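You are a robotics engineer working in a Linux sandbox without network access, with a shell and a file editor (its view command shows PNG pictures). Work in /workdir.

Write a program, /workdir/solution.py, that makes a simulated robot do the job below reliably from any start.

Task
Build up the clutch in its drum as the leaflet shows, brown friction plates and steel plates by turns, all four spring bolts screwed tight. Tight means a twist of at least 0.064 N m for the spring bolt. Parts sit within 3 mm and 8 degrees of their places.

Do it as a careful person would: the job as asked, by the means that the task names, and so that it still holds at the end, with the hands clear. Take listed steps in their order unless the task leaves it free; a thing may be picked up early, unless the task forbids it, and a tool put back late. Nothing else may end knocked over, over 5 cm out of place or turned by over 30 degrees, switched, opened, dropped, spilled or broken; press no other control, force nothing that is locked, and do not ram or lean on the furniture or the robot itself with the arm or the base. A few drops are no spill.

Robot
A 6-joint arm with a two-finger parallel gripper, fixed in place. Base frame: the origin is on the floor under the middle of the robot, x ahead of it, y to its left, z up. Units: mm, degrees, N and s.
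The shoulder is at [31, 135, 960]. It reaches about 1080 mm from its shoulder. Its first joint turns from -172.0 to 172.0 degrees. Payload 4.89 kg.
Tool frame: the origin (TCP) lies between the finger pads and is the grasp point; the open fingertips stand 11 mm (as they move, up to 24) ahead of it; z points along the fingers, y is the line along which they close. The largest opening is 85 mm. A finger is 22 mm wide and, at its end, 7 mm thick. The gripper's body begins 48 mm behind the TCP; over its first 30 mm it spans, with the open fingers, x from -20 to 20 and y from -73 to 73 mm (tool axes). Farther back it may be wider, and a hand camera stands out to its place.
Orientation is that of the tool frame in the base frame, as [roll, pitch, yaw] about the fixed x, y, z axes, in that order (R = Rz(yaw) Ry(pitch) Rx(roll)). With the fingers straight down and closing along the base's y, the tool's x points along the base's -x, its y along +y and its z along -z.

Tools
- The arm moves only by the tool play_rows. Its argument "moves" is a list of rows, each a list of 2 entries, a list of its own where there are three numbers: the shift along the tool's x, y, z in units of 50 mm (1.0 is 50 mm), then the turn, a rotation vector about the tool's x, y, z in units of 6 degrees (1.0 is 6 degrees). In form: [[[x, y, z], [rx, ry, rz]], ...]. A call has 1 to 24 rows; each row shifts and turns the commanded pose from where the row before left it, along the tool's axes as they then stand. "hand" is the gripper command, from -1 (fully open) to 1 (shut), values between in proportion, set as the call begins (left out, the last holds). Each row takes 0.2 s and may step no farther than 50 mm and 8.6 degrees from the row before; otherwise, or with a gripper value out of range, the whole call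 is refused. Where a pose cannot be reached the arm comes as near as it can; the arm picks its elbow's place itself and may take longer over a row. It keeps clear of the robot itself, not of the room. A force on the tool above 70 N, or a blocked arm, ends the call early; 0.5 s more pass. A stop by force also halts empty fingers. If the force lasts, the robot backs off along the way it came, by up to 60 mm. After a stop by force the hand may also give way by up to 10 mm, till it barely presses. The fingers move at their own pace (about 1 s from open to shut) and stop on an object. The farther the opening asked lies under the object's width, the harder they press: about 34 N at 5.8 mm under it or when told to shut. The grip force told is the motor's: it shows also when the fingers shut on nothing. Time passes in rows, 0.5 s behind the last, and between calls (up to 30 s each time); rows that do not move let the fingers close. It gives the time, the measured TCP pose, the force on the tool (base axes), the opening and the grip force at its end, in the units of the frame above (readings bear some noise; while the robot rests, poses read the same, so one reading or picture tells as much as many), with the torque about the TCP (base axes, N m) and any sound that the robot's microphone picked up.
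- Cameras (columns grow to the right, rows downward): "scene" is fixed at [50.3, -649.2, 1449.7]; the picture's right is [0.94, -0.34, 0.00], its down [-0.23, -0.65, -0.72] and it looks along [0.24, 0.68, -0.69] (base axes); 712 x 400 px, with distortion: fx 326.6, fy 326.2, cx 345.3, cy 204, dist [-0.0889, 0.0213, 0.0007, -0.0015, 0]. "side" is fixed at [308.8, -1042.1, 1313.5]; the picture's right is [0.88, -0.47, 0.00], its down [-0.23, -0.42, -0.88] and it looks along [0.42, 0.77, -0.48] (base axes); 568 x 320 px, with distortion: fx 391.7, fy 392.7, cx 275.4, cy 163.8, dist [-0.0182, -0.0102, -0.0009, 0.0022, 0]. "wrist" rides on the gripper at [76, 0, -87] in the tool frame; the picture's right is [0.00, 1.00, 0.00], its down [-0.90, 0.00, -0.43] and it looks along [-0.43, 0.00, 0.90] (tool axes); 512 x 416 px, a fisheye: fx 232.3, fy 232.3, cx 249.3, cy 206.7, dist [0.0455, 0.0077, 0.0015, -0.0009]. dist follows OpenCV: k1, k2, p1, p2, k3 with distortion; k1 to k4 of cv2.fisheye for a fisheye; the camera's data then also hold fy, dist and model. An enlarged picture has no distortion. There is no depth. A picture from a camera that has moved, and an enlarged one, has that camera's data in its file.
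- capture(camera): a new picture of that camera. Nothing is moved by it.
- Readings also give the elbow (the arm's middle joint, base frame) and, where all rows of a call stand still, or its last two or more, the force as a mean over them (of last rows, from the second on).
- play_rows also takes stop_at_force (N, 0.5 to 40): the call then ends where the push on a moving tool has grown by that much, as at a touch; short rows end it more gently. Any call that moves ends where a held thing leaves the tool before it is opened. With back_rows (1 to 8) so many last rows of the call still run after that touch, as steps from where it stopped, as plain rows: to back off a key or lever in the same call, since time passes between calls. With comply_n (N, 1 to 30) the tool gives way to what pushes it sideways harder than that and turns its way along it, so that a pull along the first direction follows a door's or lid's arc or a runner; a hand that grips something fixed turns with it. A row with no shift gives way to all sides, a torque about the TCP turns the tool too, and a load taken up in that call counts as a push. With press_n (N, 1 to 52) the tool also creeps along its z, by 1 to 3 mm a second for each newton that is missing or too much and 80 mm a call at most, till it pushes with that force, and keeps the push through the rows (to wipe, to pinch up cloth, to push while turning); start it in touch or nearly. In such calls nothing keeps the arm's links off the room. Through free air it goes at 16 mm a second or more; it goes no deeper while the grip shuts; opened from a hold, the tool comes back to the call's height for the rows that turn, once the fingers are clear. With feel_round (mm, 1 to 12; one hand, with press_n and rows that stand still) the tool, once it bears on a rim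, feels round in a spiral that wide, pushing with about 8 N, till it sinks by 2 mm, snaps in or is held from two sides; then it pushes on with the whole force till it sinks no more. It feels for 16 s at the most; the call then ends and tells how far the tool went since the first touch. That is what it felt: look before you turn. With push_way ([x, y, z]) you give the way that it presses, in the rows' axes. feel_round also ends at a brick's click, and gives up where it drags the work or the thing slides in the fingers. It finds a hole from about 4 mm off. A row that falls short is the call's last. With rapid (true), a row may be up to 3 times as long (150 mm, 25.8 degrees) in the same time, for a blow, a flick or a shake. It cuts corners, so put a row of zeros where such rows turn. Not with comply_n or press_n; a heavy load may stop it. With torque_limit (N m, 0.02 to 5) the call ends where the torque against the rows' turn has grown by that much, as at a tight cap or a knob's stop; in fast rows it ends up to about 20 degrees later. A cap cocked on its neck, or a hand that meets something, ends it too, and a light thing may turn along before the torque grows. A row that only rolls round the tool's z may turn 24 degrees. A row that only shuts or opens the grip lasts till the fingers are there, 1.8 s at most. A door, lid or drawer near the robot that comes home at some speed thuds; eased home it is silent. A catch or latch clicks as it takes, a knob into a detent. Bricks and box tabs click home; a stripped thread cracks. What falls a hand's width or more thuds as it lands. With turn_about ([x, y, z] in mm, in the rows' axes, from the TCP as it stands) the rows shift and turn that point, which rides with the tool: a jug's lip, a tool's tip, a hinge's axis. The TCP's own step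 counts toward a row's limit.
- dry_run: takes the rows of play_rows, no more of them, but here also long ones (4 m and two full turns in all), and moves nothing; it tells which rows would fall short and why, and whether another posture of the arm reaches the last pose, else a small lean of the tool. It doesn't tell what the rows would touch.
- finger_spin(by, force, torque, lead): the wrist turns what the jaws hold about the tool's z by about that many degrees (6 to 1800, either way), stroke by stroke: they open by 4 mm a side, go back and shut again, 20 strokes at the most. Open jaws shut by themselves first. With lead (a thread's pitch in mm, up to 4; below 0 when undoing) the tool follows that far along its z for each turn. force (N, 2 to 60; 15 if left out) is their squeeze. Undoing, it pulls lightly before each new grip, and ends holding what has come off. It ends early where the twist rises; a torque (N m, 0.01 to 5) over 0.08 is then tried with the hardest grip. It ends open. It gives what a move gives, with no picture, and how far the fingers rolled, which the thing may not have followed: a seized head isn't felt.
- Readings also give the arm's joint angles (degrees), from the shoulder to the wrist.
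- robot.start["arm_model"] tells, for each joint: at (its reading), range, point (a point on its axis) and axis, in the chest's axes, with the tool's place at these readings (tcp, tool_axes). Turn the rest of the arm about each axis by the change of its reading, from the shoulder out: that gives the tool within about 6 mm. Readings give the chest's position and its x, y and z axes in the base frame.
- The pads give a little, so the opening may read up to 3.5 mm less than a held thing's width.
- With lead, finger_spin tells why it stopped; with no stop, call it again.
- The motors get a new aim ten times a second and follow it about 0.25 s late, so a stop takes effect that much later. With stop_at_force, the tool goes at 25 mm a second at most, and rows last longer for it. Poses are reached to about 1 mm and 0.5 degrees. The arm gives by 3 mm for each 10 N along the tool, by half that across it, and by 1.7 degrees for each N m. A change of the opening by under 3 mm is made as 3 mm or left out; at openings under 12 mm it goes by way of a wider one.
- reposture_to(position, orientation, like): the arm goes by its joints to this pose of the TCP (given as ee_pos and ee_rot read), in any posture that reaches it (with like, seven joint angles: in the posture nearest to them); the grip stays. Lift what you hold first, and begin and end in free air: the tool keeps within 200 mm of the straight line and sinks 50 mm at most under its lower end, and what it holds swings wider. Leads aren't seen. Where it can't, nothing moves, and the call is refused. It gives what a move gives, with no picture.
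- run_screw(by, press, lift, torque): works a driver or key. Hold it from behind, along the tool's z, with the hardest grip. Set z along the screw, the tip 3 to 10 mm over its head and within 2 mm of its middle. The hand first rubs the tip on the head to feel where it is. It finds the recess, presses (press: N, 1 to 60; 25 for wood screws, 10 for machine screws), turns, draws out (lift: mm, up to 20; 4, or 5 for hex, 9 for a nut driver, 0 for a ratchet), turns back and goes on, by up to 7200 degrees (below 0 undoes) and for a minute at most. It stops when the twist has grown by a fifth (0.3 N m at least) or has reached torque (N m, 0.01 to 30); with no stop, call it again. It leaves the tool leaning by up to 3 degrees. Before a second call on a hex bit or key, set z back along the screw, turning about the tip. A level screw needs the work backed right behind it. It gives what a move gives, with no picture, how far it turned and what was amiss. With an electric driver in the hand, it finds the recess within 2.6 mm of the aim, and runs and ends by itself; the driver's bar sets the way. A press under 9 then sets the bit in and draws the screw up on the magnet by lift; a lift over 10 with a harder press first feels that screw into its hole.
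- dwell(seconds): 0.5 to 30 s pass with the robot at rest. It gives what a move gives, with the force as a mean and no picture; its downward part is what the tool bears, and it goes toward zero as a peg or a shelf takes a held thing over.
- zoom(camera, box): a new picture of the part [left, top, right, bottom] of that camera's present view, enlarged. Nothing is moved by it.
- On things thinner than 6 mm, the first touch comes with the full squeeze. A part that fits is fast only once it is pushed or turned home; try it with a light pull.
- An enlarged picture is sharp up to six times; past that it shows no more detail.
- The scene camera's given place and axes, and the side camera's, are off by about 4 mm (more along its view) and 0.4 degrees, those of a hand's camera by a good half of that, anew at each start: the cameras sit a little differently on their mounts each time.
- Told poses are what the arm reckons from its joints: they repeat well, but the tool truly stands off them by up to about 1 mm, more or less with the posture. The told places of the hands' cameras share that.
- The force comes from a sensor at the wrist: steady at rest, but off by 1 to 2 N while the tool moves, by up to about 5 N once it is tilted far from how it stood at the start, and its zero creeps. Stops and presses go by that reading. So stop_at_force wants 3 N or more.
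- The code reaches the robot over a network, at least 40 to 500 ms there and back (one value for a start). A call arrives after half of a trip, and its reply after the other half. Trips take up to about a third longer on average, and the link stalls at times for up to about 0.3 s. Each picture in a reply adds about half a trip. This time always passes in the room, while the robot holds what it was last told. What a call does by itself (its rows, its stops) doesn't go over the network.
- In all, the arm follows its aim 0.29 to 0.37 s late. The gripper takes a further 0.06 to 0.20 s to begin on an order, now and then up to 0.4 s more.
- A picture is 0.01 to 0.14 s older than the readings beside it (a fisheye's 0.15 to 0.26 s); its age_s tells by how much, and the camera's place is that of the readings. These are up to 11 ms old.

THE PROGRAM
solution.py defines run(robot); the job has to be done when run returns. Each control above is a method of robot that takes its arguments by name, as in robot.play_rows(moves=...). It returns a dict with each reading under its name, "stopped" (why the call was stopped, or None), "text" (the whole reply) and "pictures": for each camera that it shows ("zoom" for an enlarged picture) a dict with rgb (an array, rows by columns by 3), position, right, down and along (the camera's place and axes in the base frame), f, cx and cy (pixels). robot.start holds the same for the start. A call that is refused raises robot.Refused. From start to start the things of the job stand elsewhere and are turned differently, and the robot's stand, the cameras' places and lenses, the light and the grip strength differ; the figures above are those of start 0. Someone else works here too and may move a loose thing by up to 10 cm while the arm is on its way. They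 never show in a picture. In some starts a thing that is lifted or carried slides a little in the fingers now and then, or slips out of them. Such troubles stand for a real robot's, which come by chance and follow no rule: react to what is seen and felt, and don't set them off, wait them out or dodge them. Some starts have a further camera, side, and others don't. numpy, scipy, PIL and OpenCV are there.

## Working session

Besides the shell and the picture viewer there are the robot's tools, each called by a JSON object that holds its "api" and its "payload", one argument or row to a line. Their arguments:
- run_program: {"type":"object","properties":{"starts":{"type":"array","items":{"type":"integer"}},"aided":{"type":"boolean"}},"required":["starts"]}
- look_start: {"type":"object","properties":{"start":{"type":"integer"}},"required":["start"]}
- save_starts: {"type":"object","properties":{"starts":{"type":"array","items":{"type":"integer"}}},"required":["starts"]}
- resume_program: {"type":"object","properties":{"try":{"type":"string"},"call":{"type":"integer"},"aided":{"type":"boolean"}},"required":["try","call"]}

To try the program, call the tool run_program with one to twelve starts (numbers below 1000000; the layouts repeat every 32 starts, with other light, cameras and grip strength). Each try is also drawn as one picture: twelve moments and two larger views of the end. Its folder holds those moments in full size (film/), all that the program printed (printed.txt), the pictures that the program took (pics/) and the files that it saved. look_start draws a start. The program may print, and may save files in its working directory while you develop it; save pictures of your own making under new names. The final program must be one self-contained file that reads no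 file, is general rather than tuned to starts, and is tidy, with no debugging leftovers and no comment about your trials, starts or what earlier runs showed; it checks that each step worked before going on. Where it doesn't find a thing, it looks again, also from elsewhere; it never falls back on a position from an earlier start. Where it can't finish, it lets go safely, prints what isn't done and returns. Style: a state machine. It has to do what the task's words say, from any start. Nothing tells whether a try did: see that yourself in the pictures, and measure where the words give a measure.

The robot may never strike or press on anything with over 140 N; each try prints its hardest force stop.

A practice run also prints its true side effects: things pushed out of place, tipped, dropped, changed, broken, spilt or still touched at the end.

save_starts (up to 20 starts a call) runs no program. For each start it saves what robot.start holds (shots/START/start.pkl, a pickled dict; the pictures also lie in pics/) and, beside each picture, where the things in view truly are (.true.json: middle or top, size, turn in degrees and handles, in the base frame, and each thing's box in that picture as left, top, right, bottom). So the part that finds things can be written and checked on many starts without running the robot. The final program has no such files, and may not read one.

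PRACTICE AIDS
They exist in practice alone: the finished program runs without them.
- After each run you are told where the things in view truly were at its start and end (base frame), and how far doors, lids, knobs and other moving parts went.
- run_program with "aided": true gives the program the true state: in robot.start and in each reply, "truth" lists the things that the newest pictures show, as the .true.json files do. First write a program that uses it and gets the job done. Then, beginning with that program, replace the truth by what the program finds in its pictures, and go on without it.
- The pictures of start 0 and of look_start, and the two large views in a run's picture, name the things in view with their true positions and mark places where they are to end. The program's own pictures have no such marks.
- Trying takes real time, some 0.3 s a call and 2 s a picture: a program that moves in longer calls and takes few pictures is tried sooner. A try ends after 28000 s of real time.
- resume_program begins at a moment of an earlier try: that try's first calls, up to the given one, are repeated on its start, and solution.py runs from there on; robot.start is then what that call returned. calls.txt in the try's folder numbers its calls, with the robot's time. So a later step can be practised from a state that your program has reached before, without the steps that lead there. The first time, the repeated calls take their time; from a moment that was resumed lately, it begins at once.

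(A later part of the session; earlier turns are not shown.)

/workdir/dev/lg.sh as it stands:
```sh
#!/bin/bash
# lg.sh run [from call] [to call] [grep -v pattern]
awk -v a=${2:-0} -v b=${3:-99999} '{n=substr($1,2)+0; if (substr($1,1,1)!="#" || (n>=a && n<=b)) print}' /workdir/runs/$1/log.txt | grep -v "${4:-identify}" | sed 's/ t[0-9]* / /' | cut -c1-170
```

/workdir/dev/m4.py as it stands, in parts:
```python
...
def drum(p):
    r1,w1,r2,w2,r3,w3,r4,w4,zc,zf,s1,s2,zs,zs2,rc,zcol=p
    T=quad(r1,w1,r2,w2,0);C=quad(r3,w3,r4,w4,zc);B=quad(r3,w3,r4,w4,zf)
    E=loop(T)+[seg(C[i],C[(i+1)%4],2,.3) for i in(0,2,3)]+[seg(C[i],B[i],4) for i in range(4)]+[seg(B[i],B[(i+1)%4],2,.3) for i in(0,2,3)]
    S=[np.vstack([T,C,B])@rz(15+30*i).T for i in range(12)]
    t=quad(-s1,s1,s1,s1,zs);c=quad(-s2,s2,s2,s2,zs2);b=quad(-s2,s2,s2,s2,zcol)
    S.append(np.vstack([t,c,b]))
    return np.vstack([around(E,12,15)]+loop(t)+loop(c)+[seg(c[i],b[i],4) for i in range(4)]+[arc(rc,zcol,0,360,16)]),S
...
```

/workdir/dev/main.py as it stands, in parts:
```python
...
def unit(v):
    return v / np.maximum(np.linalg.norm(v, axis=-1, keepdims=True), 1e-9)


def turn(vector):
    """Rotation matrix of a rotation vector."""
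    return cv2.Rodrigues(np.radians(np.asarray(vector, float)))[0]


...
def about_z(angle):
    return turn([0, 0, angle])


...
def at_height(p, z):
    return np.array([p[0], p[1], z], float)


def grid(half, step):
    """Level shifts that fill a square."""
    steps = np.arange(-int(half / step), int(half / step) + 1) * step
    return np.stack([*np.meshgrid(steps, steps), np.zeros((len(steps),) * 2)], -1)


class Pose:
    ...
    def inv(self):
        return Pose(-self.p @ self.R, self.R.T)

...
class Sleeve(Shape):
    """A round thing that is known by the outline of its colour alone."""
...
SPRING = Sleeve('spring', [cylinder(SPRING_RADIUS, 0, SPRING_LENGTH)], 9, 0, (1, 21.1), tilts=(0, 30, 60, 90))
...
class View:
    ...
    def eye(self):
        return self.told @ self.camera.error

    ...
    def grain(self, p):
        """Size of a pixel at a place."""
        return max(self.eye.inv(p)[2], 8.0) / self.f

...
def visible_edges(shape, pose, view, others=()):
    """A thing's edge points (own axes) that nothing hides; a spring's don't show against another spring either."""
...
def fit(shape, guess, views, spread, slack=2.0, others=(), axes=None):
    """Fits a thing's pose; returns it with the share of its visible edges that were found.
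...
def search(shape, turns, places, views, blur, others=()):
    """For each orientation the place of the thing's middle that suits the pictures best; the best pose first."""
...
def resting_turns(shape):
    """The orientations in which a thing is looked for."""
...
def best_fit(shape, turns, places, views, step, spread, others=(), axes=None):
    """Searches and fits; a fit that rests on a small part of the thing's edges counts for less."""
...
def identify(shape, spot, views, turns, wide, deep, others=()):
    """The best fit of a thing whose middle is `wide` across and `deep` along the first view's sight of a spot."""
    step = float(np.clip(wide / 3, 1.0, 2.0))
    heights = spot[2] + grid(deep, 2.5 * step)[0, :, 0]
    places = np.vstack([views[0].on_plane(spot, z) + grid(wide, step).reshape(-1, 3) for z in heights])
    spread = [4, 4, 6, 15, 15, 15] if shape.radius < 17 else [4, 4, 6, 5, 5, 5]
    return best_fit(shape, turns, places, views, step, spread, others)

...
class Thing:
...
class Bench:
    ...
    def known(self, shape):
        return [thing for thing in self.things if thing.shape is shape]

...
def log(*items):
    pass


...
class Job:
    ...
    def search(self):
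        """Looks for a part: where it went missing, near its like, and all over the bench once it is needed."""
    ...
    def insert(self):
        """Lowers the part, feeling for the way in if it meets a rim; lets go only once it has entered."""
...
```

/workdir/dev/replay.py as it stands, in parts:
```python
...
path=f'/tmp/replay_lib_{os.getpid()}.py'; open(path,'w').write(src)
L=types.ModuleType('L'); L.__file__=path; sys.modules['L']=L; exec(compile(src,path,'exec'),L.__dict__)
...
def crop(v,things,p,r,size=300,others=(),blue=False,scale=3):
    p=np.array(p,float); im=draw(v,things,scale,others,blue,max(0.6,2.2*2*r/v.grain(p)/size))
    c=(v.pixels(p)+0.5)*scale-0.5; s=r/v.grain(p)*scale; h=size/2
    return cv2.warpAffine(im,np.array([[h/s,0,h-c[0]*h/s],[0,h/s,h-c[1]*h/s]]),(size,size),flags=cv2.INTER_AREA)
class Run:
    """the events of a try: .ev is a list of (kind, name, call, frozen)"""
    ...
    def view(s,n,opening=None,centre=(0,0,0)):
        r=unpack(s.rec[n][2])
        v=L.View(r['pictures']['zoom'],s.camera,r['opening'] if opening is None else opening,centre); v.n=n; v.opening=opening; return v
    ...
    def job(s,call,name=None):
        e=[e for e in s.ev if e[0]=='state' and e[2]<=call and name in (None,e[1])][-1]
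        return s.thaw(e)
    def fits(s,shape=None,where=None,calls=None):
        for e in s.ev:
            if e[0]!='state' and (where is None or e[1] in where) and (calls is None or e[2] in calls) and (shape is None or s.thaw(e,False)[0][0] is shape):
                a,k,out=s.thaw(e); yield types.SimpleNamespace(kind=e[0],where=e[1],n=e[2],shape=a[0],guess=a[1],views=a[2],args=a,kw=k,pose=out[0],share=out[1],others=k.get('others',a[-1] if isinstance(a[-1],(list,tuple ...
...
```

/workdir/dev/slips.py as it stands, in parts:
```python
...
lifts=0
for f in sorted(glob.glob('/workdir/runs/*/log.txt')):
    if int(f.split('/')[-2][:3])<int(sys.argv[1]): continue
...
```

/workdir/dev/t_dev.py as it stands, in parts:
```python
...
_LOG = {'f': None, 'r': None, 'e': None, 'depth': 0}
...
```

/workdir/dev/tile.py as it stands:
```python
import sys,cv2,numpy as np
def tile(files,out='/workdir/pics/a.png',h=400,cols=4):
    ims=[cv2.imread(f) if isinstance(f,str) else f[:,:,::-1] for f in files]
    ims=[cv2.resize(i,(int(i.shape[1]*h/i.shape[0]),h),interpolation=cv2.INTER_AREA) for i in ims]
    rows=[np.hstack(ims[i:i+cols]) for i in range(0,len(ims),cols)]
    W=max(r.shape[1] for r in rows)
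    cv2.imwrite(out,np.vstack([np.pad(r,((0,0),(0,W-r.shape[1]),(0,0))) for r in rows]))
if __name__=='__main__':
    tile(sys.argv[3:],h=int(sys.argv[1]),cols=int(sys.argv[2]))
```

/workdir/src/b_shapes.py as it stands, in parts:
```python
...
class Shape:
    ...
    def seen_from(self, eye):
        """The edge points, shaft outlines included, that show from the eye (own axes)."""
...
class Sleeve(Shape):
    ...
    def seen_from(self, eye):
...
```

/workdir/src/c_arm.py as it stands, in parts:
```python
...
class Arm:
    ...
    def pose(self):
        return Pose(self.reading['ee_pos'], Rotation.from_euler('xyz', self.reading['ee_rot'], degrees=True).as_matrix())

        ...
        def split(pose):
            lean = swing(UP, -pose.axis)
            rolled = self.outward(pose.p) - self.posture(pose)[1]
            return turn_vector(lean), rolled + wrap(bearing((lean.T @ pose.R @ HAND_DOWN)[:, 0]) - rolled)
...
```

```bash
cd /workdir; dev/lg.sh 043_start328 1020 2000 zzzz | tail -22;  cat > /tmp/v3.py <<'E'
import sys; sys.path.insert(0,'/workdir/dev')
from replay import *
R=Run('043_start328'); job=R.job(1068); b=job.bench
zs=[n for n in range(1040,1068) if R.rec[n][0]=='zoom']; print(zs)
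ims=[]
for n in zs[:8]:
    v=R.view(n,60,b.drum.middle)
    ims.append(crop(v,[t for t in b.loose if t.shape is L.SPRING],b.drum.pose.p+[-20,0,60],90,400))
while len(ims)<8: ims.append(ims[0]*0)
cv2.imwrite('/tmp/v1.png',np.vstack([np.hstack(ims[:4]),np.hstack(ims[4:])])[...,::-1])
E
python3 /tmp/v3.py; sed -n 150,256p src/b_shapes.py
```

```text
#1043 identify [826.1 -192.6 760.7] <spring [819.4 -194.0 745.7] y0 t0.0> 0.00 2
#1043 identify [858.1 -223.6 760.7] <spring [859.5 -233.0 745.7] y0 t0.0> 0.00 2
#1047 identify [860.4 -224.6 760.7] <spring [862.0 -234.0 745.7] y0 t0.0> 0.00 2
#1047 identify [825.4 -193.6 760.7] <spring [818.7 -195.1 745.7] y0 t0.0> 0.00 2
#1051 identify [798.2 -194.9 760.7] <spring [803.2 -199.5 776.8] y-180 t83.0> 0.61 2
#1051 identify [831.2 -224.9 760.7] <spring [825.8 -234.5 745.7] y0 t0.0> 0.00 2
#1056 on clutch <spring [829.0 -210.7 819.4] y-145 t84.5> 0.55
#1060 identify [830.3 -208.8 760.7] <spring [824.7 -214.1 745.7] y0 t0.0> 0.00 2
#1060 identify [866.3 -237.8 760.7] <spring [869.5 -250.7 745.7] y0 t0.0> 0.00 2
#1064 identify [861.5 -201.5 760.7] <spring [864.0 -205.2 745.7] y0 t0.0> 0.00 2
#1068 identify [797.3 -208.6 760.7] <spring [801.9 -208.8 760.9] y-180 t80.7> 0.93 2
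#1068 GiveUp: there is no room to grip the spring
#1070 cpu 1000.70
[1041, 1043, 1045, 1047, 1049, 1051, 1054, 1056, 1058, 1060, 1062, 1064, 1066]
            edges = np.vstack(rims + (sides if spread > 25 else []))
            edges[:, 6] = -shade * np.sign((np.cross(edges[:, :3] - self.middle, edges[:, 3:6]) * (eye - edges[:, :3])).sum(1))
            parts.append(edges)
        return np.vstack(parts)


BOARD_TOP, RAIL_TOP = 9.0, 17.0
WASHER_BAR = (-45.0, 45.0, RAIL_TOP)
DRUM_FLOOR, DRUM_TOP, SHAFT_TOP = 40.0, 73.1, 62.0
HUB_FLANGE, HUB_WALL_TOP, POST_TOP = 4.0, 22.9, 51.0
POST_CIRCLE, POST_RADIUS, KNOB_RADIUS, KNOB_TOP = 26.0, 5.9, 10.4, 21.0
POSTS = [POST_CIRCLE * heading(45 + 90 * i) for i in range(4)]
SPRING_RADIUS, SPRING_LENGTH = 9.5, 22.0
SHANK, FLANGE_TOP, BOLT_LENGTH, FLANGE_RADIUS, HEAD_WIDTH = 12.0, 14.5, 24.0, 10.5, 12.0


def drum_shape():
    top = quad(59.2, 6.0, 64.2, 7.55, DRUM_TOP)
    neck, foot = (quad(57.25, 8.56, 63.45, 10.3, z) for z in (DRUM_TOP - 3, DRUM_FLOOR))
    finger = [chain(top[[2, 3, 0, 1]], 2), line(neck[3], neck[0], 2), line(foot[3], foot[0], 2)]
    finger += [line(a, b, 2) for a, b in zip(neck, foot)]
    finger += [line((64.2, 7.55 * s, DRUM_TOP), (64.8, 0, DRUM_TOP), 1) for s in (-1, 1)]
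    shaft = [square(3.6, SHAFT_TOP), square(6, SHAFT_TOP - 3.6), square(6, DRUM_FLOOR)]
    edges = [around(12, finger, 15), chain(shaft[0], 2, True), chain(shaft[1], 3, True)]
    lumps = copies(12, [top, neck, foot], 15) + [np.vstack(shaft), cylinder(63.5, 32, DRUM_FLOOR, sides=36)]
    lumps += [cylinder(77, 8, 32, sides=36)] + copies(4, [cylinder(5.5, 8, 12, (70, 70), 6)])
    return Shape('drum', edges, lumps, 90, chain(square(81, 7.5), 30, True), (-1, 0, 1))


def hub_shape():
    top = quad(39.4, 3.7, 42.1, 3.7, HUB_WALL_TOP)
    neck, foot = (quad(38.9, 6.2, 42.9, 7.4, z) for z in (HUB_WALL_TOP - 3, HUB_FLANGE))
    spline = [chain(top, 1), line(neck[1], foot[1], 1), line(neck[2], foot[2], 1), arc(39.4, HUB_WALL_TOP, 1, 10, 20)]
    edges = [arc(55, HUB_FLANGE, 48), arc(34.7, HUB_WALL_TOP, 36), arc(12.5, 16, 12), around(12, spline, 15),
             chain(square(6.25, 16), 3, True)]
    edges += [arc(3.1, POST_TOP - 1.1, 8, centre=post) for post in POSTS]
    lumps = copies(12, [top, neck, foot], 15) + ring(34.7, 39.4, HUB_FLANGE, HUB_WALL_TOP)
    lumps += [cylinder(POST_RADIUS, HUB_FLANGE, POST_TOP - 1.3, post, 10) for post in POSTS]
    lumps += [cylinder(55, 0, HUB_FLANGE, sides=36)]
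    shafts = [(POST_RADIUS, 28, POST_TOP, post[:2], 4) for post in POSTS]
    return Shape('hub', edges, lumps, 90, arc(55, HUB_FLANGE, 120), shafts=shafts)


def friction_shape(z=3.5):
    pad = [arc(54.3, z, 2, 1.5, 13.5, shade=1), arc(45.3, z, 2, 1.5, 13.5, shade=-1)]
    groove = [line((45.3, 0.65 * s, z), (54.3, 0.65 * s, z), 1, s) for s in (-1, 1)]
    tab = chain(quad(56, 5.9, 63.6, 5.9, z - 1), 2)
    lumps = ring(45, 55, 0, z) + copies(12, [box((55, 63.6), (-5.9, 5.9), (1, z - 1))])
    return Shape('friction plate', [around(24, pad + groove), around(12, [tab])], lumps, 30, band(45.3, 54.3, z), (1.5, -1.5, 0))


def steel_shape(z=2.0):
    tooth = quad(40.4, 3.5, 44.3, 3.5, z)
    sector = [arc(55, z, 5, 0, 30), arc(44.45, z, 3, 7, 23), line(tooth[0], tooth[3], 3),
              line(tooth[0], tooth[1], 2), line(tooth[3], tooth[2], 2)]
    lumps = ring(44.45, 55, 0, z) + copies(12, [box((40.4, 45), (-3.5, 3.5), (0, z))])
    return Shape('steel plate', [around(12, sector)], lumps, 30, arc(55, z, 120))


def pressure_shape(z=4.0):
    edges = [arc(55, z, 60), arc(8.5, KNOB_TOP, 16, shade=1), arc(4.95, KNOB_TOP, 12, shade=-1)]
    edges += [arc(6.5, z, 16, centre=post) for post in POSTS]
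    lumps = [cylinder(KNOB_RADIUS, z, KNOB_TOP), cylinder(55, 0, z, sides=36)]
    return Shape('pressure plate', edges, lumps, 90, arc(55, z, 120), shafts=[(KNOB_RADIUS, z, KNOB_TOP, (0, 0), 4)])


def bolt_shape():
    top, neck, foot = (arc(width / 3 ** 0.5, z, 6)[:, :3]
                       for width, z in ((10.8, BOLT_LENGTH), (HEAD_WIDTH, BOLT_LENGTH - 0.7), (HEAD_WIDTH, FLANGE_TOP)))
    edges = [arc(FLANGE_RADIUS, FLANGE_TOP, 32), chain((top + neck) / 2, 3, True), chain(foot, 2, True), arc(2.7, 0.2, 8)]
    edges += [line(a, b, 2) for a, b in zip(neck, foot)] + [arc(FLANGE_RADIUS, SHANK, 24)]
    shank = np.vstack([cylinder(3, 1.4, SHANK, sides=10), arc(1.8, 0, 10)[:, :3]])
    lumps = [shank, cylinder(FLANGE_RADIUS + 0.15, SHANK, FLANGE_TOP), np.vstack([top, neck, foot])]
    return Shape('bolt', edges, lumps, 60, shafts=[(3, 0, SHANK, (0, 0), 6)], tilts=(0, 54, 114, 180))


def kit_shape():
    """The small board, with the washer's bar, four bolt holders and four spring pegs."""
    edges = [chain(square(66, BOARD_TOP), 15, True)]
    lumps = [box((-66, 66), (-66, 66), (0, BOARD_TOP)), box((-49, -41), (24, 66), (BOARD_TOP, RAIL_TOP))]
    for x, y in ((-45, 0), (-45, -45), (0, 45), (0, 0)):
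        edges += [chain(square(8.5, 25) + [x, y, 0], 3, True), arc(3.25, 25, 8, centre=(x, y))]
        lumps.append(box((x - 8.5, x + 8.5), (y - 8.5, y + 8.5), (BOARD_TOP, 25)))
    for centre in ((0, -45), (45, 45), (45, 0), (45, -45)):
        edges.append(arc(4.25, 16, 8, centre=centre))
        lumps.append(cylinder(4.25, BOARD_TOP, 16, centre, 8))
    return Shape('kit board', edges, lumps, 360, chain(square(66, BOARD_TOP), 30, True), (1, 0, -1))


def rack_shape():
    """A large board on whose rails the plates lie."""
    edges, lumps = [chain(square(149, BOARD_TOP), 25, True)], [box((-149, 149), (-149, 149), (0, BOARD_TOP))]
    for x in (-108, -52, 52, 108):
        edges += [line((x + side, -145, RAIL_TOP), (x + side, 145, RAIL_TOP), 16) for side in (-3.5, 3.5)]
        lumps.append(box((x - 3.5, x + 3.5), (-145, 145), (BOARD_TOP, RAIL_TOP)))
    return Shape('rack', edges, lumps, 180, chain(square(149, BOARD_TOP), 50, True), (1, 0, -1))


DRUM, KIT, RACK = drum_shape(), kit_shape(), rack_shape()
BASE = Shape('base plate', [], [box((-81, 81), (-81, 81), (0, 8))])
KEEP_OUT = Shape('room for the leaflet', [], [box((0, 4), (-190, 190), (0, 270))])
POST = Shape('post', [arc(3.1, -1.1, 20, shade=1), arc(POST_RADIUS - 0.1, -0.9, 24)], [cylinder(POST_RADIUS - 0.2, -20, -1.3)])
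HUB, BOLT = hub_shape(), bolt_shape()
FRICTION, STEEL, PRESSURE = friction_shape(), steel_shape(), pressure_shape()
WASHER = Sleeve('washer', ring(9, 19, 0, 2), 19, 9, (0.35, 1.65), outline=band(9, 19, 2), tint=(0.5, 0.5, -1))
SPRING = Sleeve('spring', [cylinder(SPRING_RADIUS, 0, SPRING_LENGTH)], 9, 0, (1, 21.1), tilts=(0, 30, 60, 90))
ORDER = [WASHER, HUB] + [FRICTION, STEEL] * 3 + [FRICTION, PRESSURE] + [SPRING] * 4 + [BOLT] * 4
```

View /tmp/v1.png

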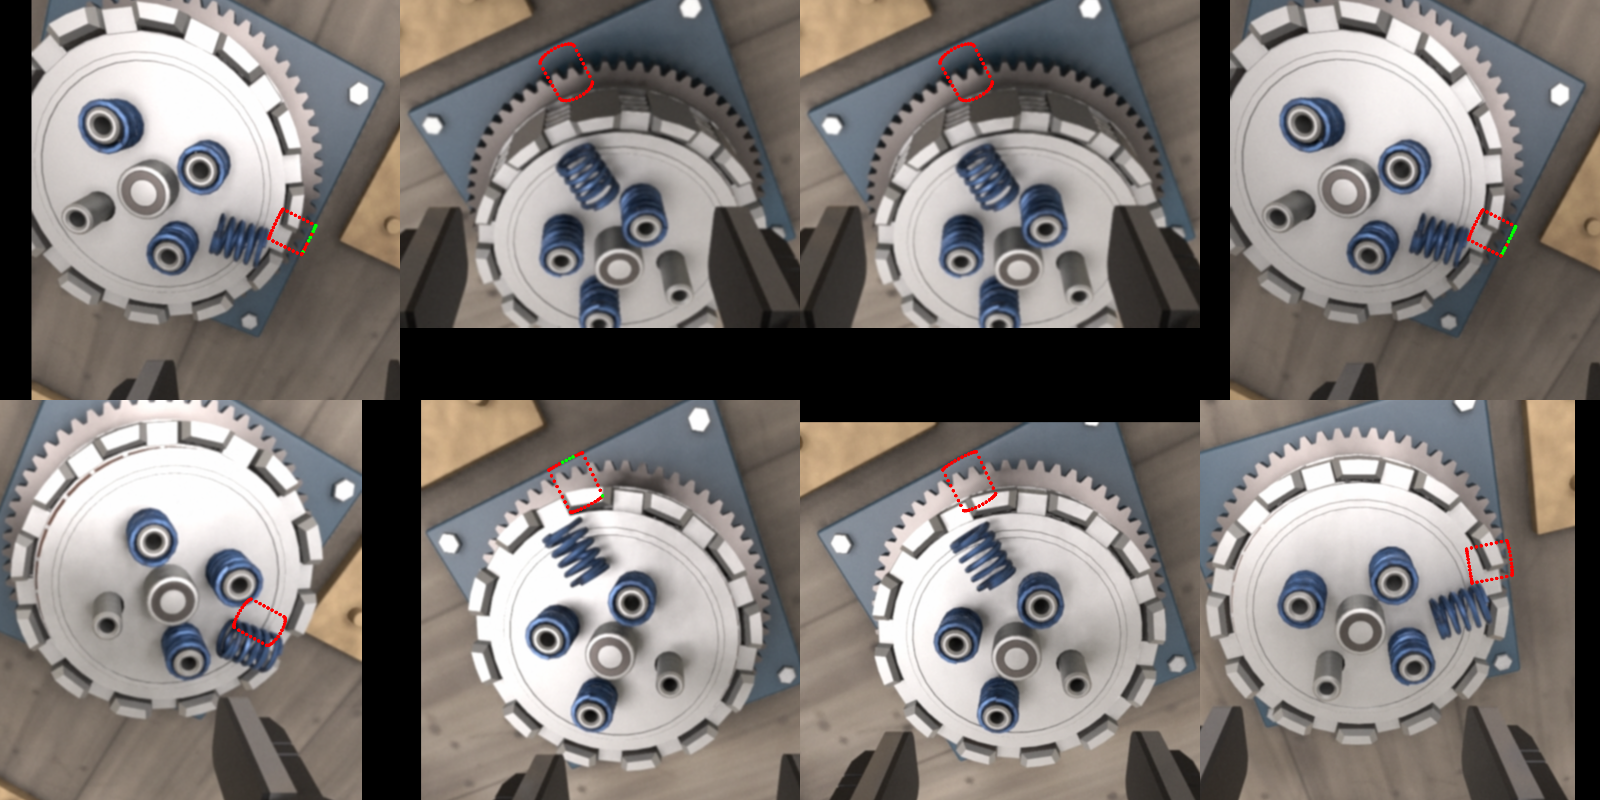

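```bash
cd /workdir; sed -n 125,154p src/b_shapes.py; cat > /tmp/v3.py <<'E'
import sys; sys.path.insert(0,'/workdir/dev')
from replay import *
L._LOG['f']=sys.stdout
R=Run('043_start328'); job=R.job(1056); b=job.bench
views=[R.view(n,60,b.drum.pose.p+[0,0,73]) for n in (1054,1056)]
job.look_into_drum=lambda *a: views
pose=None
shape=L.SPRING
floor=max([b.top + L.DRUM_FLOOR] + [t.pose.p[2] + 4 for t in b.fitted if t.shape not in L.SMALL])
places = np.vstack([L.at_height(b.drum.pose.p, floor + rise) + shape.middle + L.grid(63, 3).reshape(-1, 3) for rise in range(-3, 40, 7)])
for thing in b.known(shape): places = places[np.linalg.norm(places - thing.middle, axis=1) > 16]
for sc,p in L.search(shape,L.resting_turns(shape),places,views,1.8,job.clutch)[:6]:
    q,s=L.fit(shape,p,views,[4,4,6,15,15,15],4.5,job.clutch)
    L.log(sc,L.Thing(shape,p),L.Thing(shape,q),s,[len(L.visible_edges(shape,q,v,job.clutch)) for v in views],[len(shape.seen_from(q.inv(v.eye.p))) for v in views])
pose,share=L.best_fit(shape,L.resting_turns(shape),places,views,3.0,[4,4,6,15,15,15],job.clutch)
p2,s2=L.identify(shape,pose(shape.middle),views,L.resting_turns(shape),6,8,job.clutch); L.log(L.Thing(shape,p2),s2)
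ims=[crop(v,[L.Thing(shape,p)],pose(shape.middle),35,400,job.clutch,blue=bl) for p,bl in ((pose,False),(p2,True)) for v in views]
cv2.imwrite('/tmp/v1.png',np.hstack(ims)[...,::-1])
E
python3 /tmp/v3.py
```

```text
def shaft_sides(r, z0, z1, centre, count, eye):
    """The two lines that bound a shaft, the eye's bearing, and their angle from it."""
    to_eye = eye[:2] - np.array(centre)
    spread = np.degrees(np.arccos(min(1.0, r / max(np.hypot(*to_eye), 1e-6))))
    feet = [r * heading(bearing(to_eye) + side * spread) + [*centre, 0] for side in (-1, 1)]
    sides = [line(feet[0] + UP * z0, feet[0] + UP * z1, count), line(feet[1] + UP * z1, feet[1] + UP * z0, count)]
    return sides, bearing(to_eye), spread


class Sleeve(Shape):
    """A round thing that is known by the outline of its colour alone."""

    def __init__(self, name, lumps, outer, bore, ends, **more):
        super().__init__(name, [], lumps, 1, **more)
        self.outer, self.bore, self.ends = outer, bore, ends

    def seen_from(self, eye):
        parts = []
        for r, shade in [(self.outer, 1), (self.bore, -1)][:2 if self.bore else 1]:
            sides, facing, spread = shaft_sides(r, *self.ends, (0, 0), int(self.height / 3), eye)
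            rims = []
            for z, outward in zip(self.ends, (-shade, shade)):
                rim = arc(r, z, int(20 + r))
                front = abs(wrap(np.degrees(np.arctan2(rim[:, 1], rim[:, 0])) - facing)) < spread
                rims.append(rim[front != ((eye[2] - z) * outward > 0)])
            edges = np.vstack(rims + (sides if spread > 25 else []))
            edges[:, 6] = -shade * np.sign((np.cross(edges[:, :3] - self.middle, edges[:, 3:6]) * (eye - edges[:, :3])).sum(1))
            parts.append(edges)
        return np.vstack(parts)

 0.52 <spring [829.4 -211.5 818.7] y0 t60.0> <spring [828.4 -210.2 818.0] y-23 t82.9> 0.50 (42, 41) (42, 43)
 0.45 <spring [829.4 -211.5 818.7] y-160 t60.0> <spring [829.0 -210.7 819.4] y-145 t84.5> 0.55 (43, 42) (43, 42)
 0.43 <spring [829.4 -211.5 818.7] y180 t60.0> <spring [828.4 -210.7 820.3] y162 t78.3> 0.50 (43, 43) (43, 43)
 0.42 <spring [829.4 -211.5 818.7] y-20 t60.0> <spring [828.8 -210.7 817.3] y-31 t79.9> 0.41 (41, 41) (43, 43)
 0.39 <spring [829.4 -211.5 818.7] y0 t30.0> <spring [828.2 -210.7 816.8] y-14 t25.7> 0.30 (37, 34) (43, 43)
 0.38 <spring [850.4 -232.5 839.7] y-60 t60.0> <spring [851.1 -230.6 838.3] y-58 t47.9> 0.21 (32, 28) (43, 43)
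 <spring [829.0 -211.0 820.3] y-174 t90.9> 0.45
```

View /tmp/v1.png

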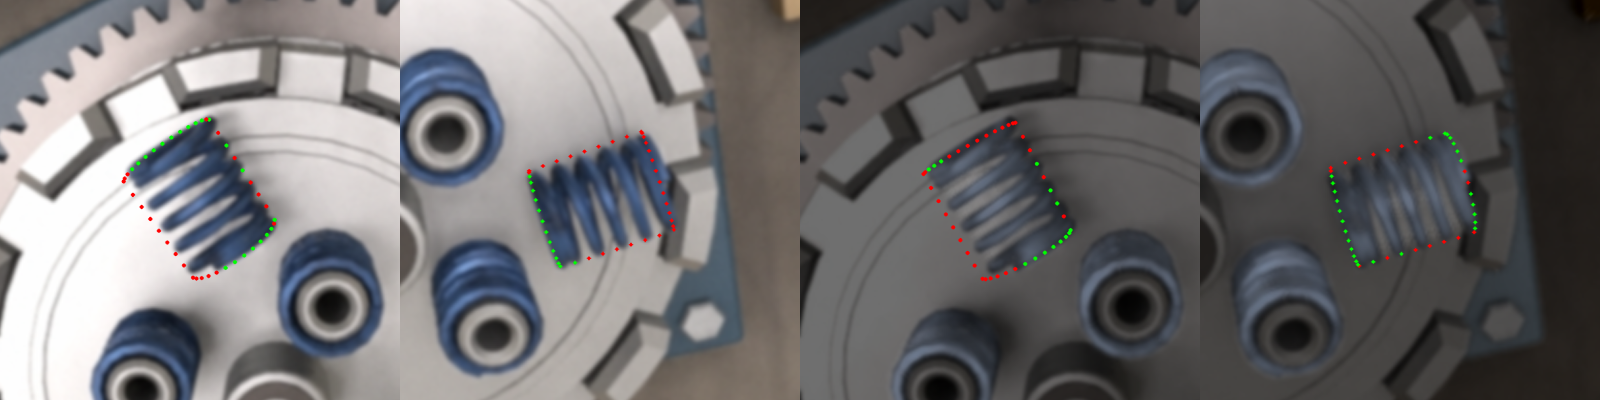

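```bash
cd /workdir; cat > /tmp/s1.py <<'E'
import sys; sys.path.insert(0,'/workdir/dev')
from replay import *
from multiprocessing import Pool
import functools
def blue_with(v,mm,cap):
    image=v.image/v.camera.grey
    blue=(105/cap)*np.minimum(cv2.GaussianBlur(image[...,2]-image[...,1],(0,0),0.7),cap)
    size=2*int(mm/v.grain(v.centre))+3
    return cv2.morphologyEx(blue,cv2.MORPH_CLOSE,cv2.getStructuringElement(cv2.MORPH_ELLIPSE,(size,size)))
V=[(1.4,42),(2.2,42),(3,42),(1.4,28),(2.2,28),(3,28),(2.2,20)]
def one(run):
    R=Run(run); out=[]
    F=[(f.where,f.pose,f.views,f.args[3] if f.kind=='fit' else [4,4,6,15,15,15],f.others,f.args[6] if len(f.args)>6 and f.kind=='fit' else None) for f in R.fits(L.SPRING,('locate','verify','measure_held')) if f.share>0.5 and f.kind=='fit' for f.others in [f.args[5] if len(f.args)>5 else ()]]
    if run=='043_start328':
        job=R.job(1056); views=[R.view(n,60,job.bench.drum.pose.p+[0,0,73]) for n in (1054,1056)]
        Rm=L.about_z(-15)@L.turn([0,90,0])
        p=L.identify(L.SPRING,np.array([829,-211,819.]),views,L.resting_turns(L.SPRING),4,4,job.clutch)[0]
        F.append(('special',p,views,[2,2,2,6,6,8],job.clutch,None))
    for where,pose,views,spread,others,axes in F:
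        row=[]
        for mm,cap in V:
            for v in views: v.__dict__['blue']=blue_with(v,mm,cap)
            p,s=L.fit(L.SPRING,pose,views,spread,2.0,others,axes)
            row.append((s,np.linalg.norm(p(L.SPRING.middle)-pose(L.SPRING.middle))))
        out.append((where+(' lying' if 60<pose.tilt<120 else ''),row))
    return out
if __name__=='__main__':
    cv2.setNumThreads(1)
    runs=[r.split('/')[1] for r in sorted(glob.glob('runs/035_*')+glob.glob('runs/043*'))]
    with Pool(4) as p: A=sum(p.map(one,runs),[])
    print(V)
    for k in sorted({a[0] for a in A}):
        M=np.array([a[1] for a in A if a[0]==k]); print(k,len(M))
        print('  mean',M[...,0].mean(0).round(2),'q10',np.quantile(M[...,0],0.1,axis=0).round(2),'shift',M[...,1].mean(0).round(2))
E
nproc; time python3 /tmp/s1.py
```

```text
2
[(1.4, 42), (2.2, 42), (3, 42), (1.4, 28), (2.2, 28), (3, 28), (2.2, 20)]
locate 56
  mean [0.98 0.98 0.98 0.99 0.99 0.99 0.99] q10 [0.93 0.91 0.92 0.95 0.95 0.95 0.96] shift [0.06 0.07 0.07 0.08 0.09 0.09 0.14]
locate lying 21
  mean [0.74 0.79 0.81 0.75 0.8  0.82 0.77] q10 [0.64 0.69 0.69 0.65 0.7  0.69 0.66] shift [0.2  0.23 0.22 0.17 0.2  0.2  0.28]
measure_held 61
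  mean [0.79 0.79 0.79 0.86 0.86 0.86 0.89] q10 [0.68 0.69 0.67 0.74 0.74 0.74 0.76] shift [0.24 0.24 0.24 0.27 0.28 0.29 0.32]
special lying 1
  mean [0.5  0.49 0.49 0.5  0.49 0.49 0.49] q10 [0.5  0.49 0.49 0.5  0.49 0.49 0.49] shift [0.19 0.32 0.83 0.18 0.35 0.47 0.1 ]
verify 63
  mean [0.96 0.97 0.97 0.97 0.97 0.97 0.98] q10 [0.92 0.92 0.92 0.94 0.95 0.93 0.95] shift [0.01 0.02 0.02 0.08 0.08 0.08 0.22]
real	0m55.256s
user	1m39.586s
sys	0m1.873s
```

```bash
cd /workdir; cat > /tmp/v4.py <<'E'
import sys; sys.path.insert(0,'/workdir/dev'); sys.path.insert(0,'/tmp')
from replay import *
L._LOG['f']=sys.stdout
R=Run('043_start328'); job=R.job(1056); b=job.bench
views=[R.view(n,60,b.drum.pose.p+[0,0,73]) for n in (1054,1056)]
p=L.identify(L.SPRING,np.array([829,-211,819.]),views,L.resting_turns(L.SPRING),4,4,job.clutch)[0]
print(views[0].camera.grey,[v.grain(v.centre) for v in views])
rows=[]
for v in views:
    image=v.image/v.camera.grey; ims=[]; keep=v.image
    r,g,bl=np.moveaxis(image,2,0)
    def close(x,mm):
        size=2*int(mm/v.grain(v.centre))+3
        return cv2.morphologyEx(x,cv2.MORPH_CLOSE,cv2.getStructuringElement(cv2.MORPH_ELLIPSE,(size,size)))
    for x in (None,(bl-g)*4+60,close(np.minimum(bl-g,28),2.2)*6+60,close(np.minimum(bl-g,28),4)*6+60):
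        v.image=keep if x is None else np.dstack([x]*3)
        v.__dict__['blue']=close(np.minimum(bl-g,28),2.2)*3.75
        ims.append(crop(v,[L.Thing(L.SPRING,p)],p(L.SPRING.middle),25,400,job.clutch))
    rows.append(np.hstack(ims))
cv2.imwrite('/tmp/v1.png',np.vstack(rows)[...,::-1])
E
python3 /tmp/v4.py
```

```text
[1.0268917 0.9978182 0.9743386] [np.float64(0.37668024935829253), np.float64(0.3764165376347541)]
```

View /tmp/v1.png

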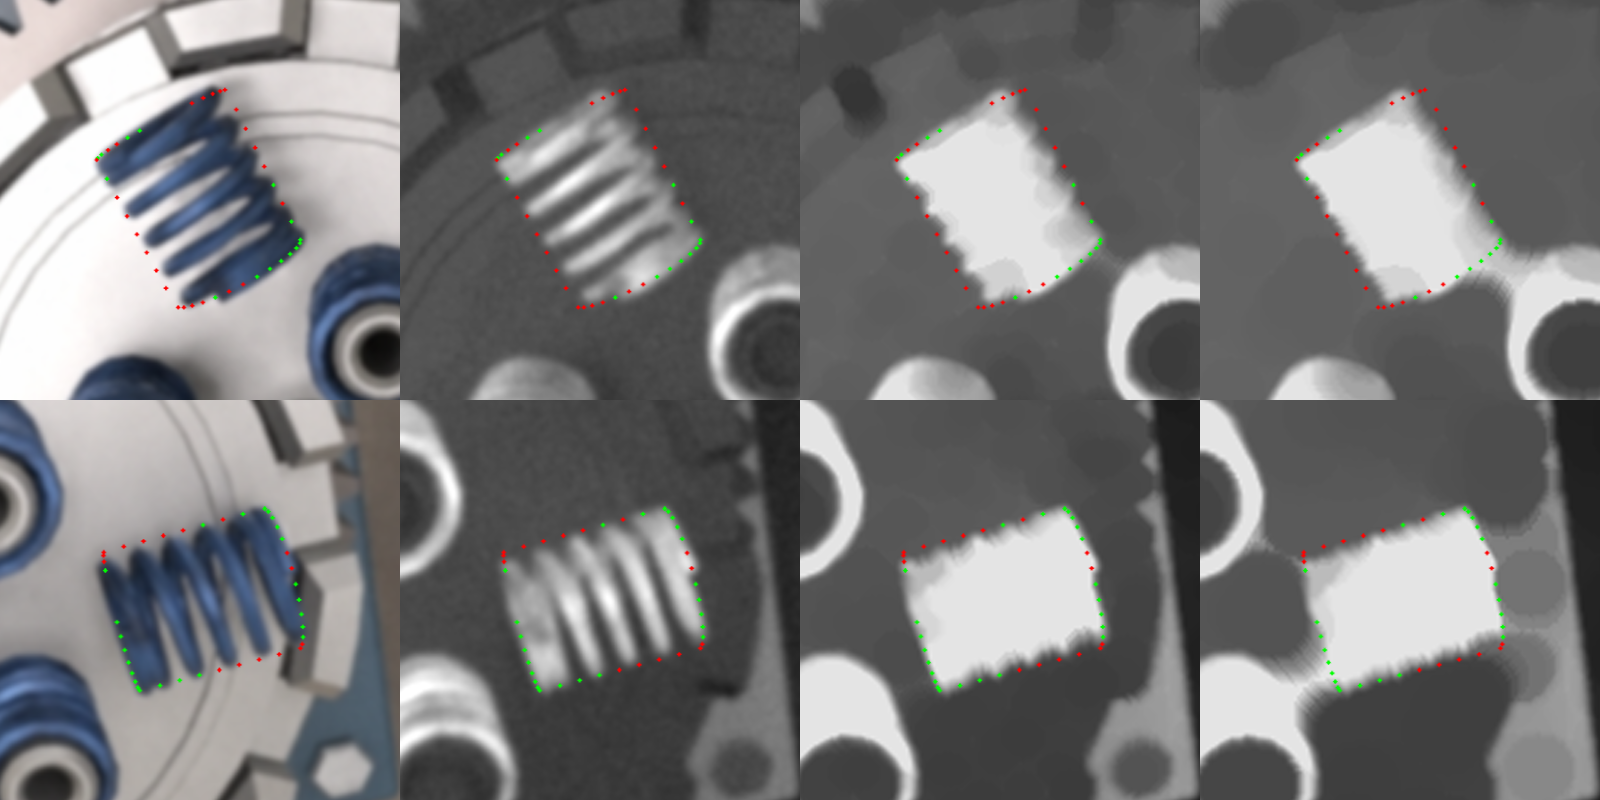

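```bash
cd /workdir; python3 - <<'E'
s=open('/tmp/s1.py').read()
s=s.replace("V=[(1.4,42),(2.2,42),(3,42),(1.4,28),(2.2,28),(3,28),(2.2,20)]","""V=[(1.4,42,0),(1.4,42,0.6),(2.2,28,0),(2.2,28,0.4),(2.2,28,0.7),(2.2,28,1.0),(2.2,35,0.7)]
_sf=L.Sleeve.seen_from; K=[0]
def sf(self,eye):
    if self is L.SPRING: self.outer=9-K[0]*(1-L.unit(eye-self.middle)[2]**2)**4
    return _sf(self,eye)
L.Sleeve.seen_from=sf""").replace("for mm,cap in V:","for mm,cap,K[0] in V:")
open('/tmp/s2.py','w').write(s)
E
python3 /tmp/s2.py
```

```text
[(1.4, 42, 0), (1.4, 42, 0.6), (2.2, 28, 0), (2.2, 28, 0.4), (2.2, 28, 0.7), (2.2, 28, 1.0), (2.2, 35, 0.7)]
locate 56
  mean [0.98 0.98 0.99 0.99 0.99 0.99 0.98] q10 [0.93 0.93 0.95 0.96 0.96 0.96 0.94] shift [0.06 0.07 0.09 0.09 0.09 0.09 0.08]
locate lying 21
  mean [0.74 0.76 0.8  0.82 0.81 0.78 0.8 ] q10 [0.64 0.64 0.7  0.73 0.7  0.67 0.69] shift [0.2  0.41 0.2  0.28 0.41 0.63 0.4 ]
measure_held 61
  mean [0.79 0.78 0.86 0.86 0.86 0.85 0.82] q10 [0.68 0.68 0.74 0.76 0.76 0.74 0.71] shift [0.24 0.24 0.28 0.29 0.28 0.28 0.27]
special lying 1
  mean [0.51 0.54 0.54 0.57 0.62 0.65 0.61] q10 [0.51 0.54 0.54 0.57 0.62 0.65 0.61] shift [0.34 0.35 0.6  0.4  0.52 0.53 0.69]
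verify 63
  mean [0.96 0.96 0.97 0.97 0.97 0.97 0.97] q10 [0.92 0.92 0.95 0.94 0.94 0.94 0.92] shift [0.01 0.02 0.08 0.08 0.08 0.08 0.04]
```

```bash
cd /workdir; grep "identify .*<spring" runs/03[158]*/log.txt runs/043*/log.txt | awk '{s=$(NF-1); if (s>0.33 && s<0.62) print}' | sed 's/runs\///; s/\/log.txt//; s/ t[0-9]* identify \[[^]]*\]//' | head -50; echo; grep "on clutch" runs/0[34]*/log.txt | sed 's/runs\///; s/\/log.txt//; s/ t[0-9]* on clutch//' | awk '{print}' | head -70
```

```text
035_start271:#30 <spring [727.1 -296.2 750.7] y-14 t91.1> 0.45 2
043_start325:#641 <spring [850.3 -152.5 774.6] y0 t95.5> 0.52 2
043_start328:#552 <spring [775.1 -202.2 748.6] y-32 t94.9> 0.54 2
043_start328:#790 <spring [803.4 -199.6 777.3] y-0 t97.3> 0.61 2
043_start328:#918 <spring [803.1 -199.6 777.4] y0 t97.8> 0.60 2
043_start328:#1051 <spring [803.2 -199.5 776.8] y-180 t83.0> 0.61 2
043_start335:#30 <spring [727.6 -295.1 753.4] y0 t54.2> 0.55 2

031_start239:#491 <bolt [837.7 -198.6 818.9] y133 t157.7> 0.52
033_start229:#25 <steel [920.4 -165.6 798.7] y-0 t3.4> 0.56
033_start229:#83 <steel [920.5 -165.6 799.0] y30 t2.5> 0.64
033_start229:#116 <steel [920.2 -165.5 799.0] y-0 t3.6> 0.57
033_start229:#178 <steel [920.4 -165.8 799.2] y29 t2.4> 0.64
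033_start229:#212 <steel [920.4 -165.8 798.8] y-0 t3.4> 0.58
033_start229:#278 <steel [920.5 -165.5 799.0] y29 t2.8> 0.64
033_start229:#312 <steel [920.4 -165.7 799.2] y-0 t2.8> 0.55
033_start229:#367 <steel [920.2 -165.8 798.6] y-0 t3.6> 0.56
033_start229:#433 <steel [920.3 -165.4 799.1] y0 t2.7> 0.59
033_start229:#487 <steel [920.3 -165.7 798.9] y-0 t3.3> 0.57
033_start229:#553 <steel [920.6 -165.6 799.1] y29 t2.3> 0.62
033_start229:#587 <steel [920.3 -165.5 798.8] y-0 t3.4> 0.57
033_start229:#653 <steel [920.5 -165.7 799.5] y29 t2.4> 0.64
033_start229:#687 <steel [920.5 -165.7 798.6] y-0 t3.6> 0.58
033_start229:#753 <steel [920.3 -166.0 799.1] y28 t0.9> 0.64
033_start229:#787 <steel [920.4 -165.8 798.8] y-0 t3.2> 0.54
033_start229:#853 <steel [920.5 -165.5 799.0] y29 t2.7> 0.64
033_start229:#886 <steel [920.4 -165.6 798.7] y-0 t3.7> 0.56
033_start229:#952 <steel [920.3 -165.6 799.8] y29 t2.6> 0.67
033_start229:#985 <steel [920.4 -165.7 798.6] y-0 t3.8> 0.58
033_start229:#1051 <steel [920.4 -165.5 799.1] y29 t2.7> 0.63
035_start266:#275 <pressure [913.2 -175.1 828.2] y91 t1.0> 0.24
035_start266:#339 <pressure [919.2 -165.6 823.3] y29 t4.3> 0.19
038_start291:#66 <washer [917.0 -3.2 783.5] y0 t10.1> 0.10
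038_start294:#276 <hub [770.1 -214.4 806.8] y3 t0.1> 0.86
043_start321:#143 <hub [812.2 -208.4 835.2] y83 t2.9> 0.12
043_start321:#203 <hub [809.6 -211.2 835.8] y73 t3.3> 0.11
043_start325:#392 <spring [913.9 -165.2 835.5] y11 t95.0> 0.78
043_start325:#532 <spring [873.6 -159.1 819.2] y-174 t82.2> 0.59
043_start325:#646 <spring [873.5 -158.9 818.8] y178 t83.0> 0.65
043_start325:#696 <bolt [899.6 -145.9 818.7] y40 t152.2> 0.59
043_start328:#293 <hub [871.3 -220.7 819.8] y90 t14.9> 0.78
043_start328:#687 <spring [828.1 -210.3 819.5] y-24 t94.1> 0.54
043_start328:#813 <spring [828.5 -210.4 819.8] y-18 t94.2> 0.60
043_start328:#942 <spring [829.1 -210.8 819.5] y-150 t86.2> 0.63
043_start328:#1056 <spring [829.0 -210.7 819.4] y-145 t84.5> 0.55
043_start330:#163 <hub [919.5 -163.3 807.0] y-0 t0.1> 0.90
043_start330:#552 <bolt [900.3 -144.6 820.4] y17 t154.9> 0.57
043_start333:#378 <spring [858.6 -73.5 803.9] y-106 t49.4> 0.27
043_start333:#496 <spring [881.9 -118.4 820.2] y-82 t59.1> 0.65
043_start333:#700 <bolt [935.0 -97.7 818.6] y-98 t155.2> 0.61
043_start335:#416 <spring [841.2 -268.3 821.4] y179 t82.3> 0.23
043_start335:#638 <bolt [801.9 -195.8 819.0] y-64 t156.9> 0.61
```

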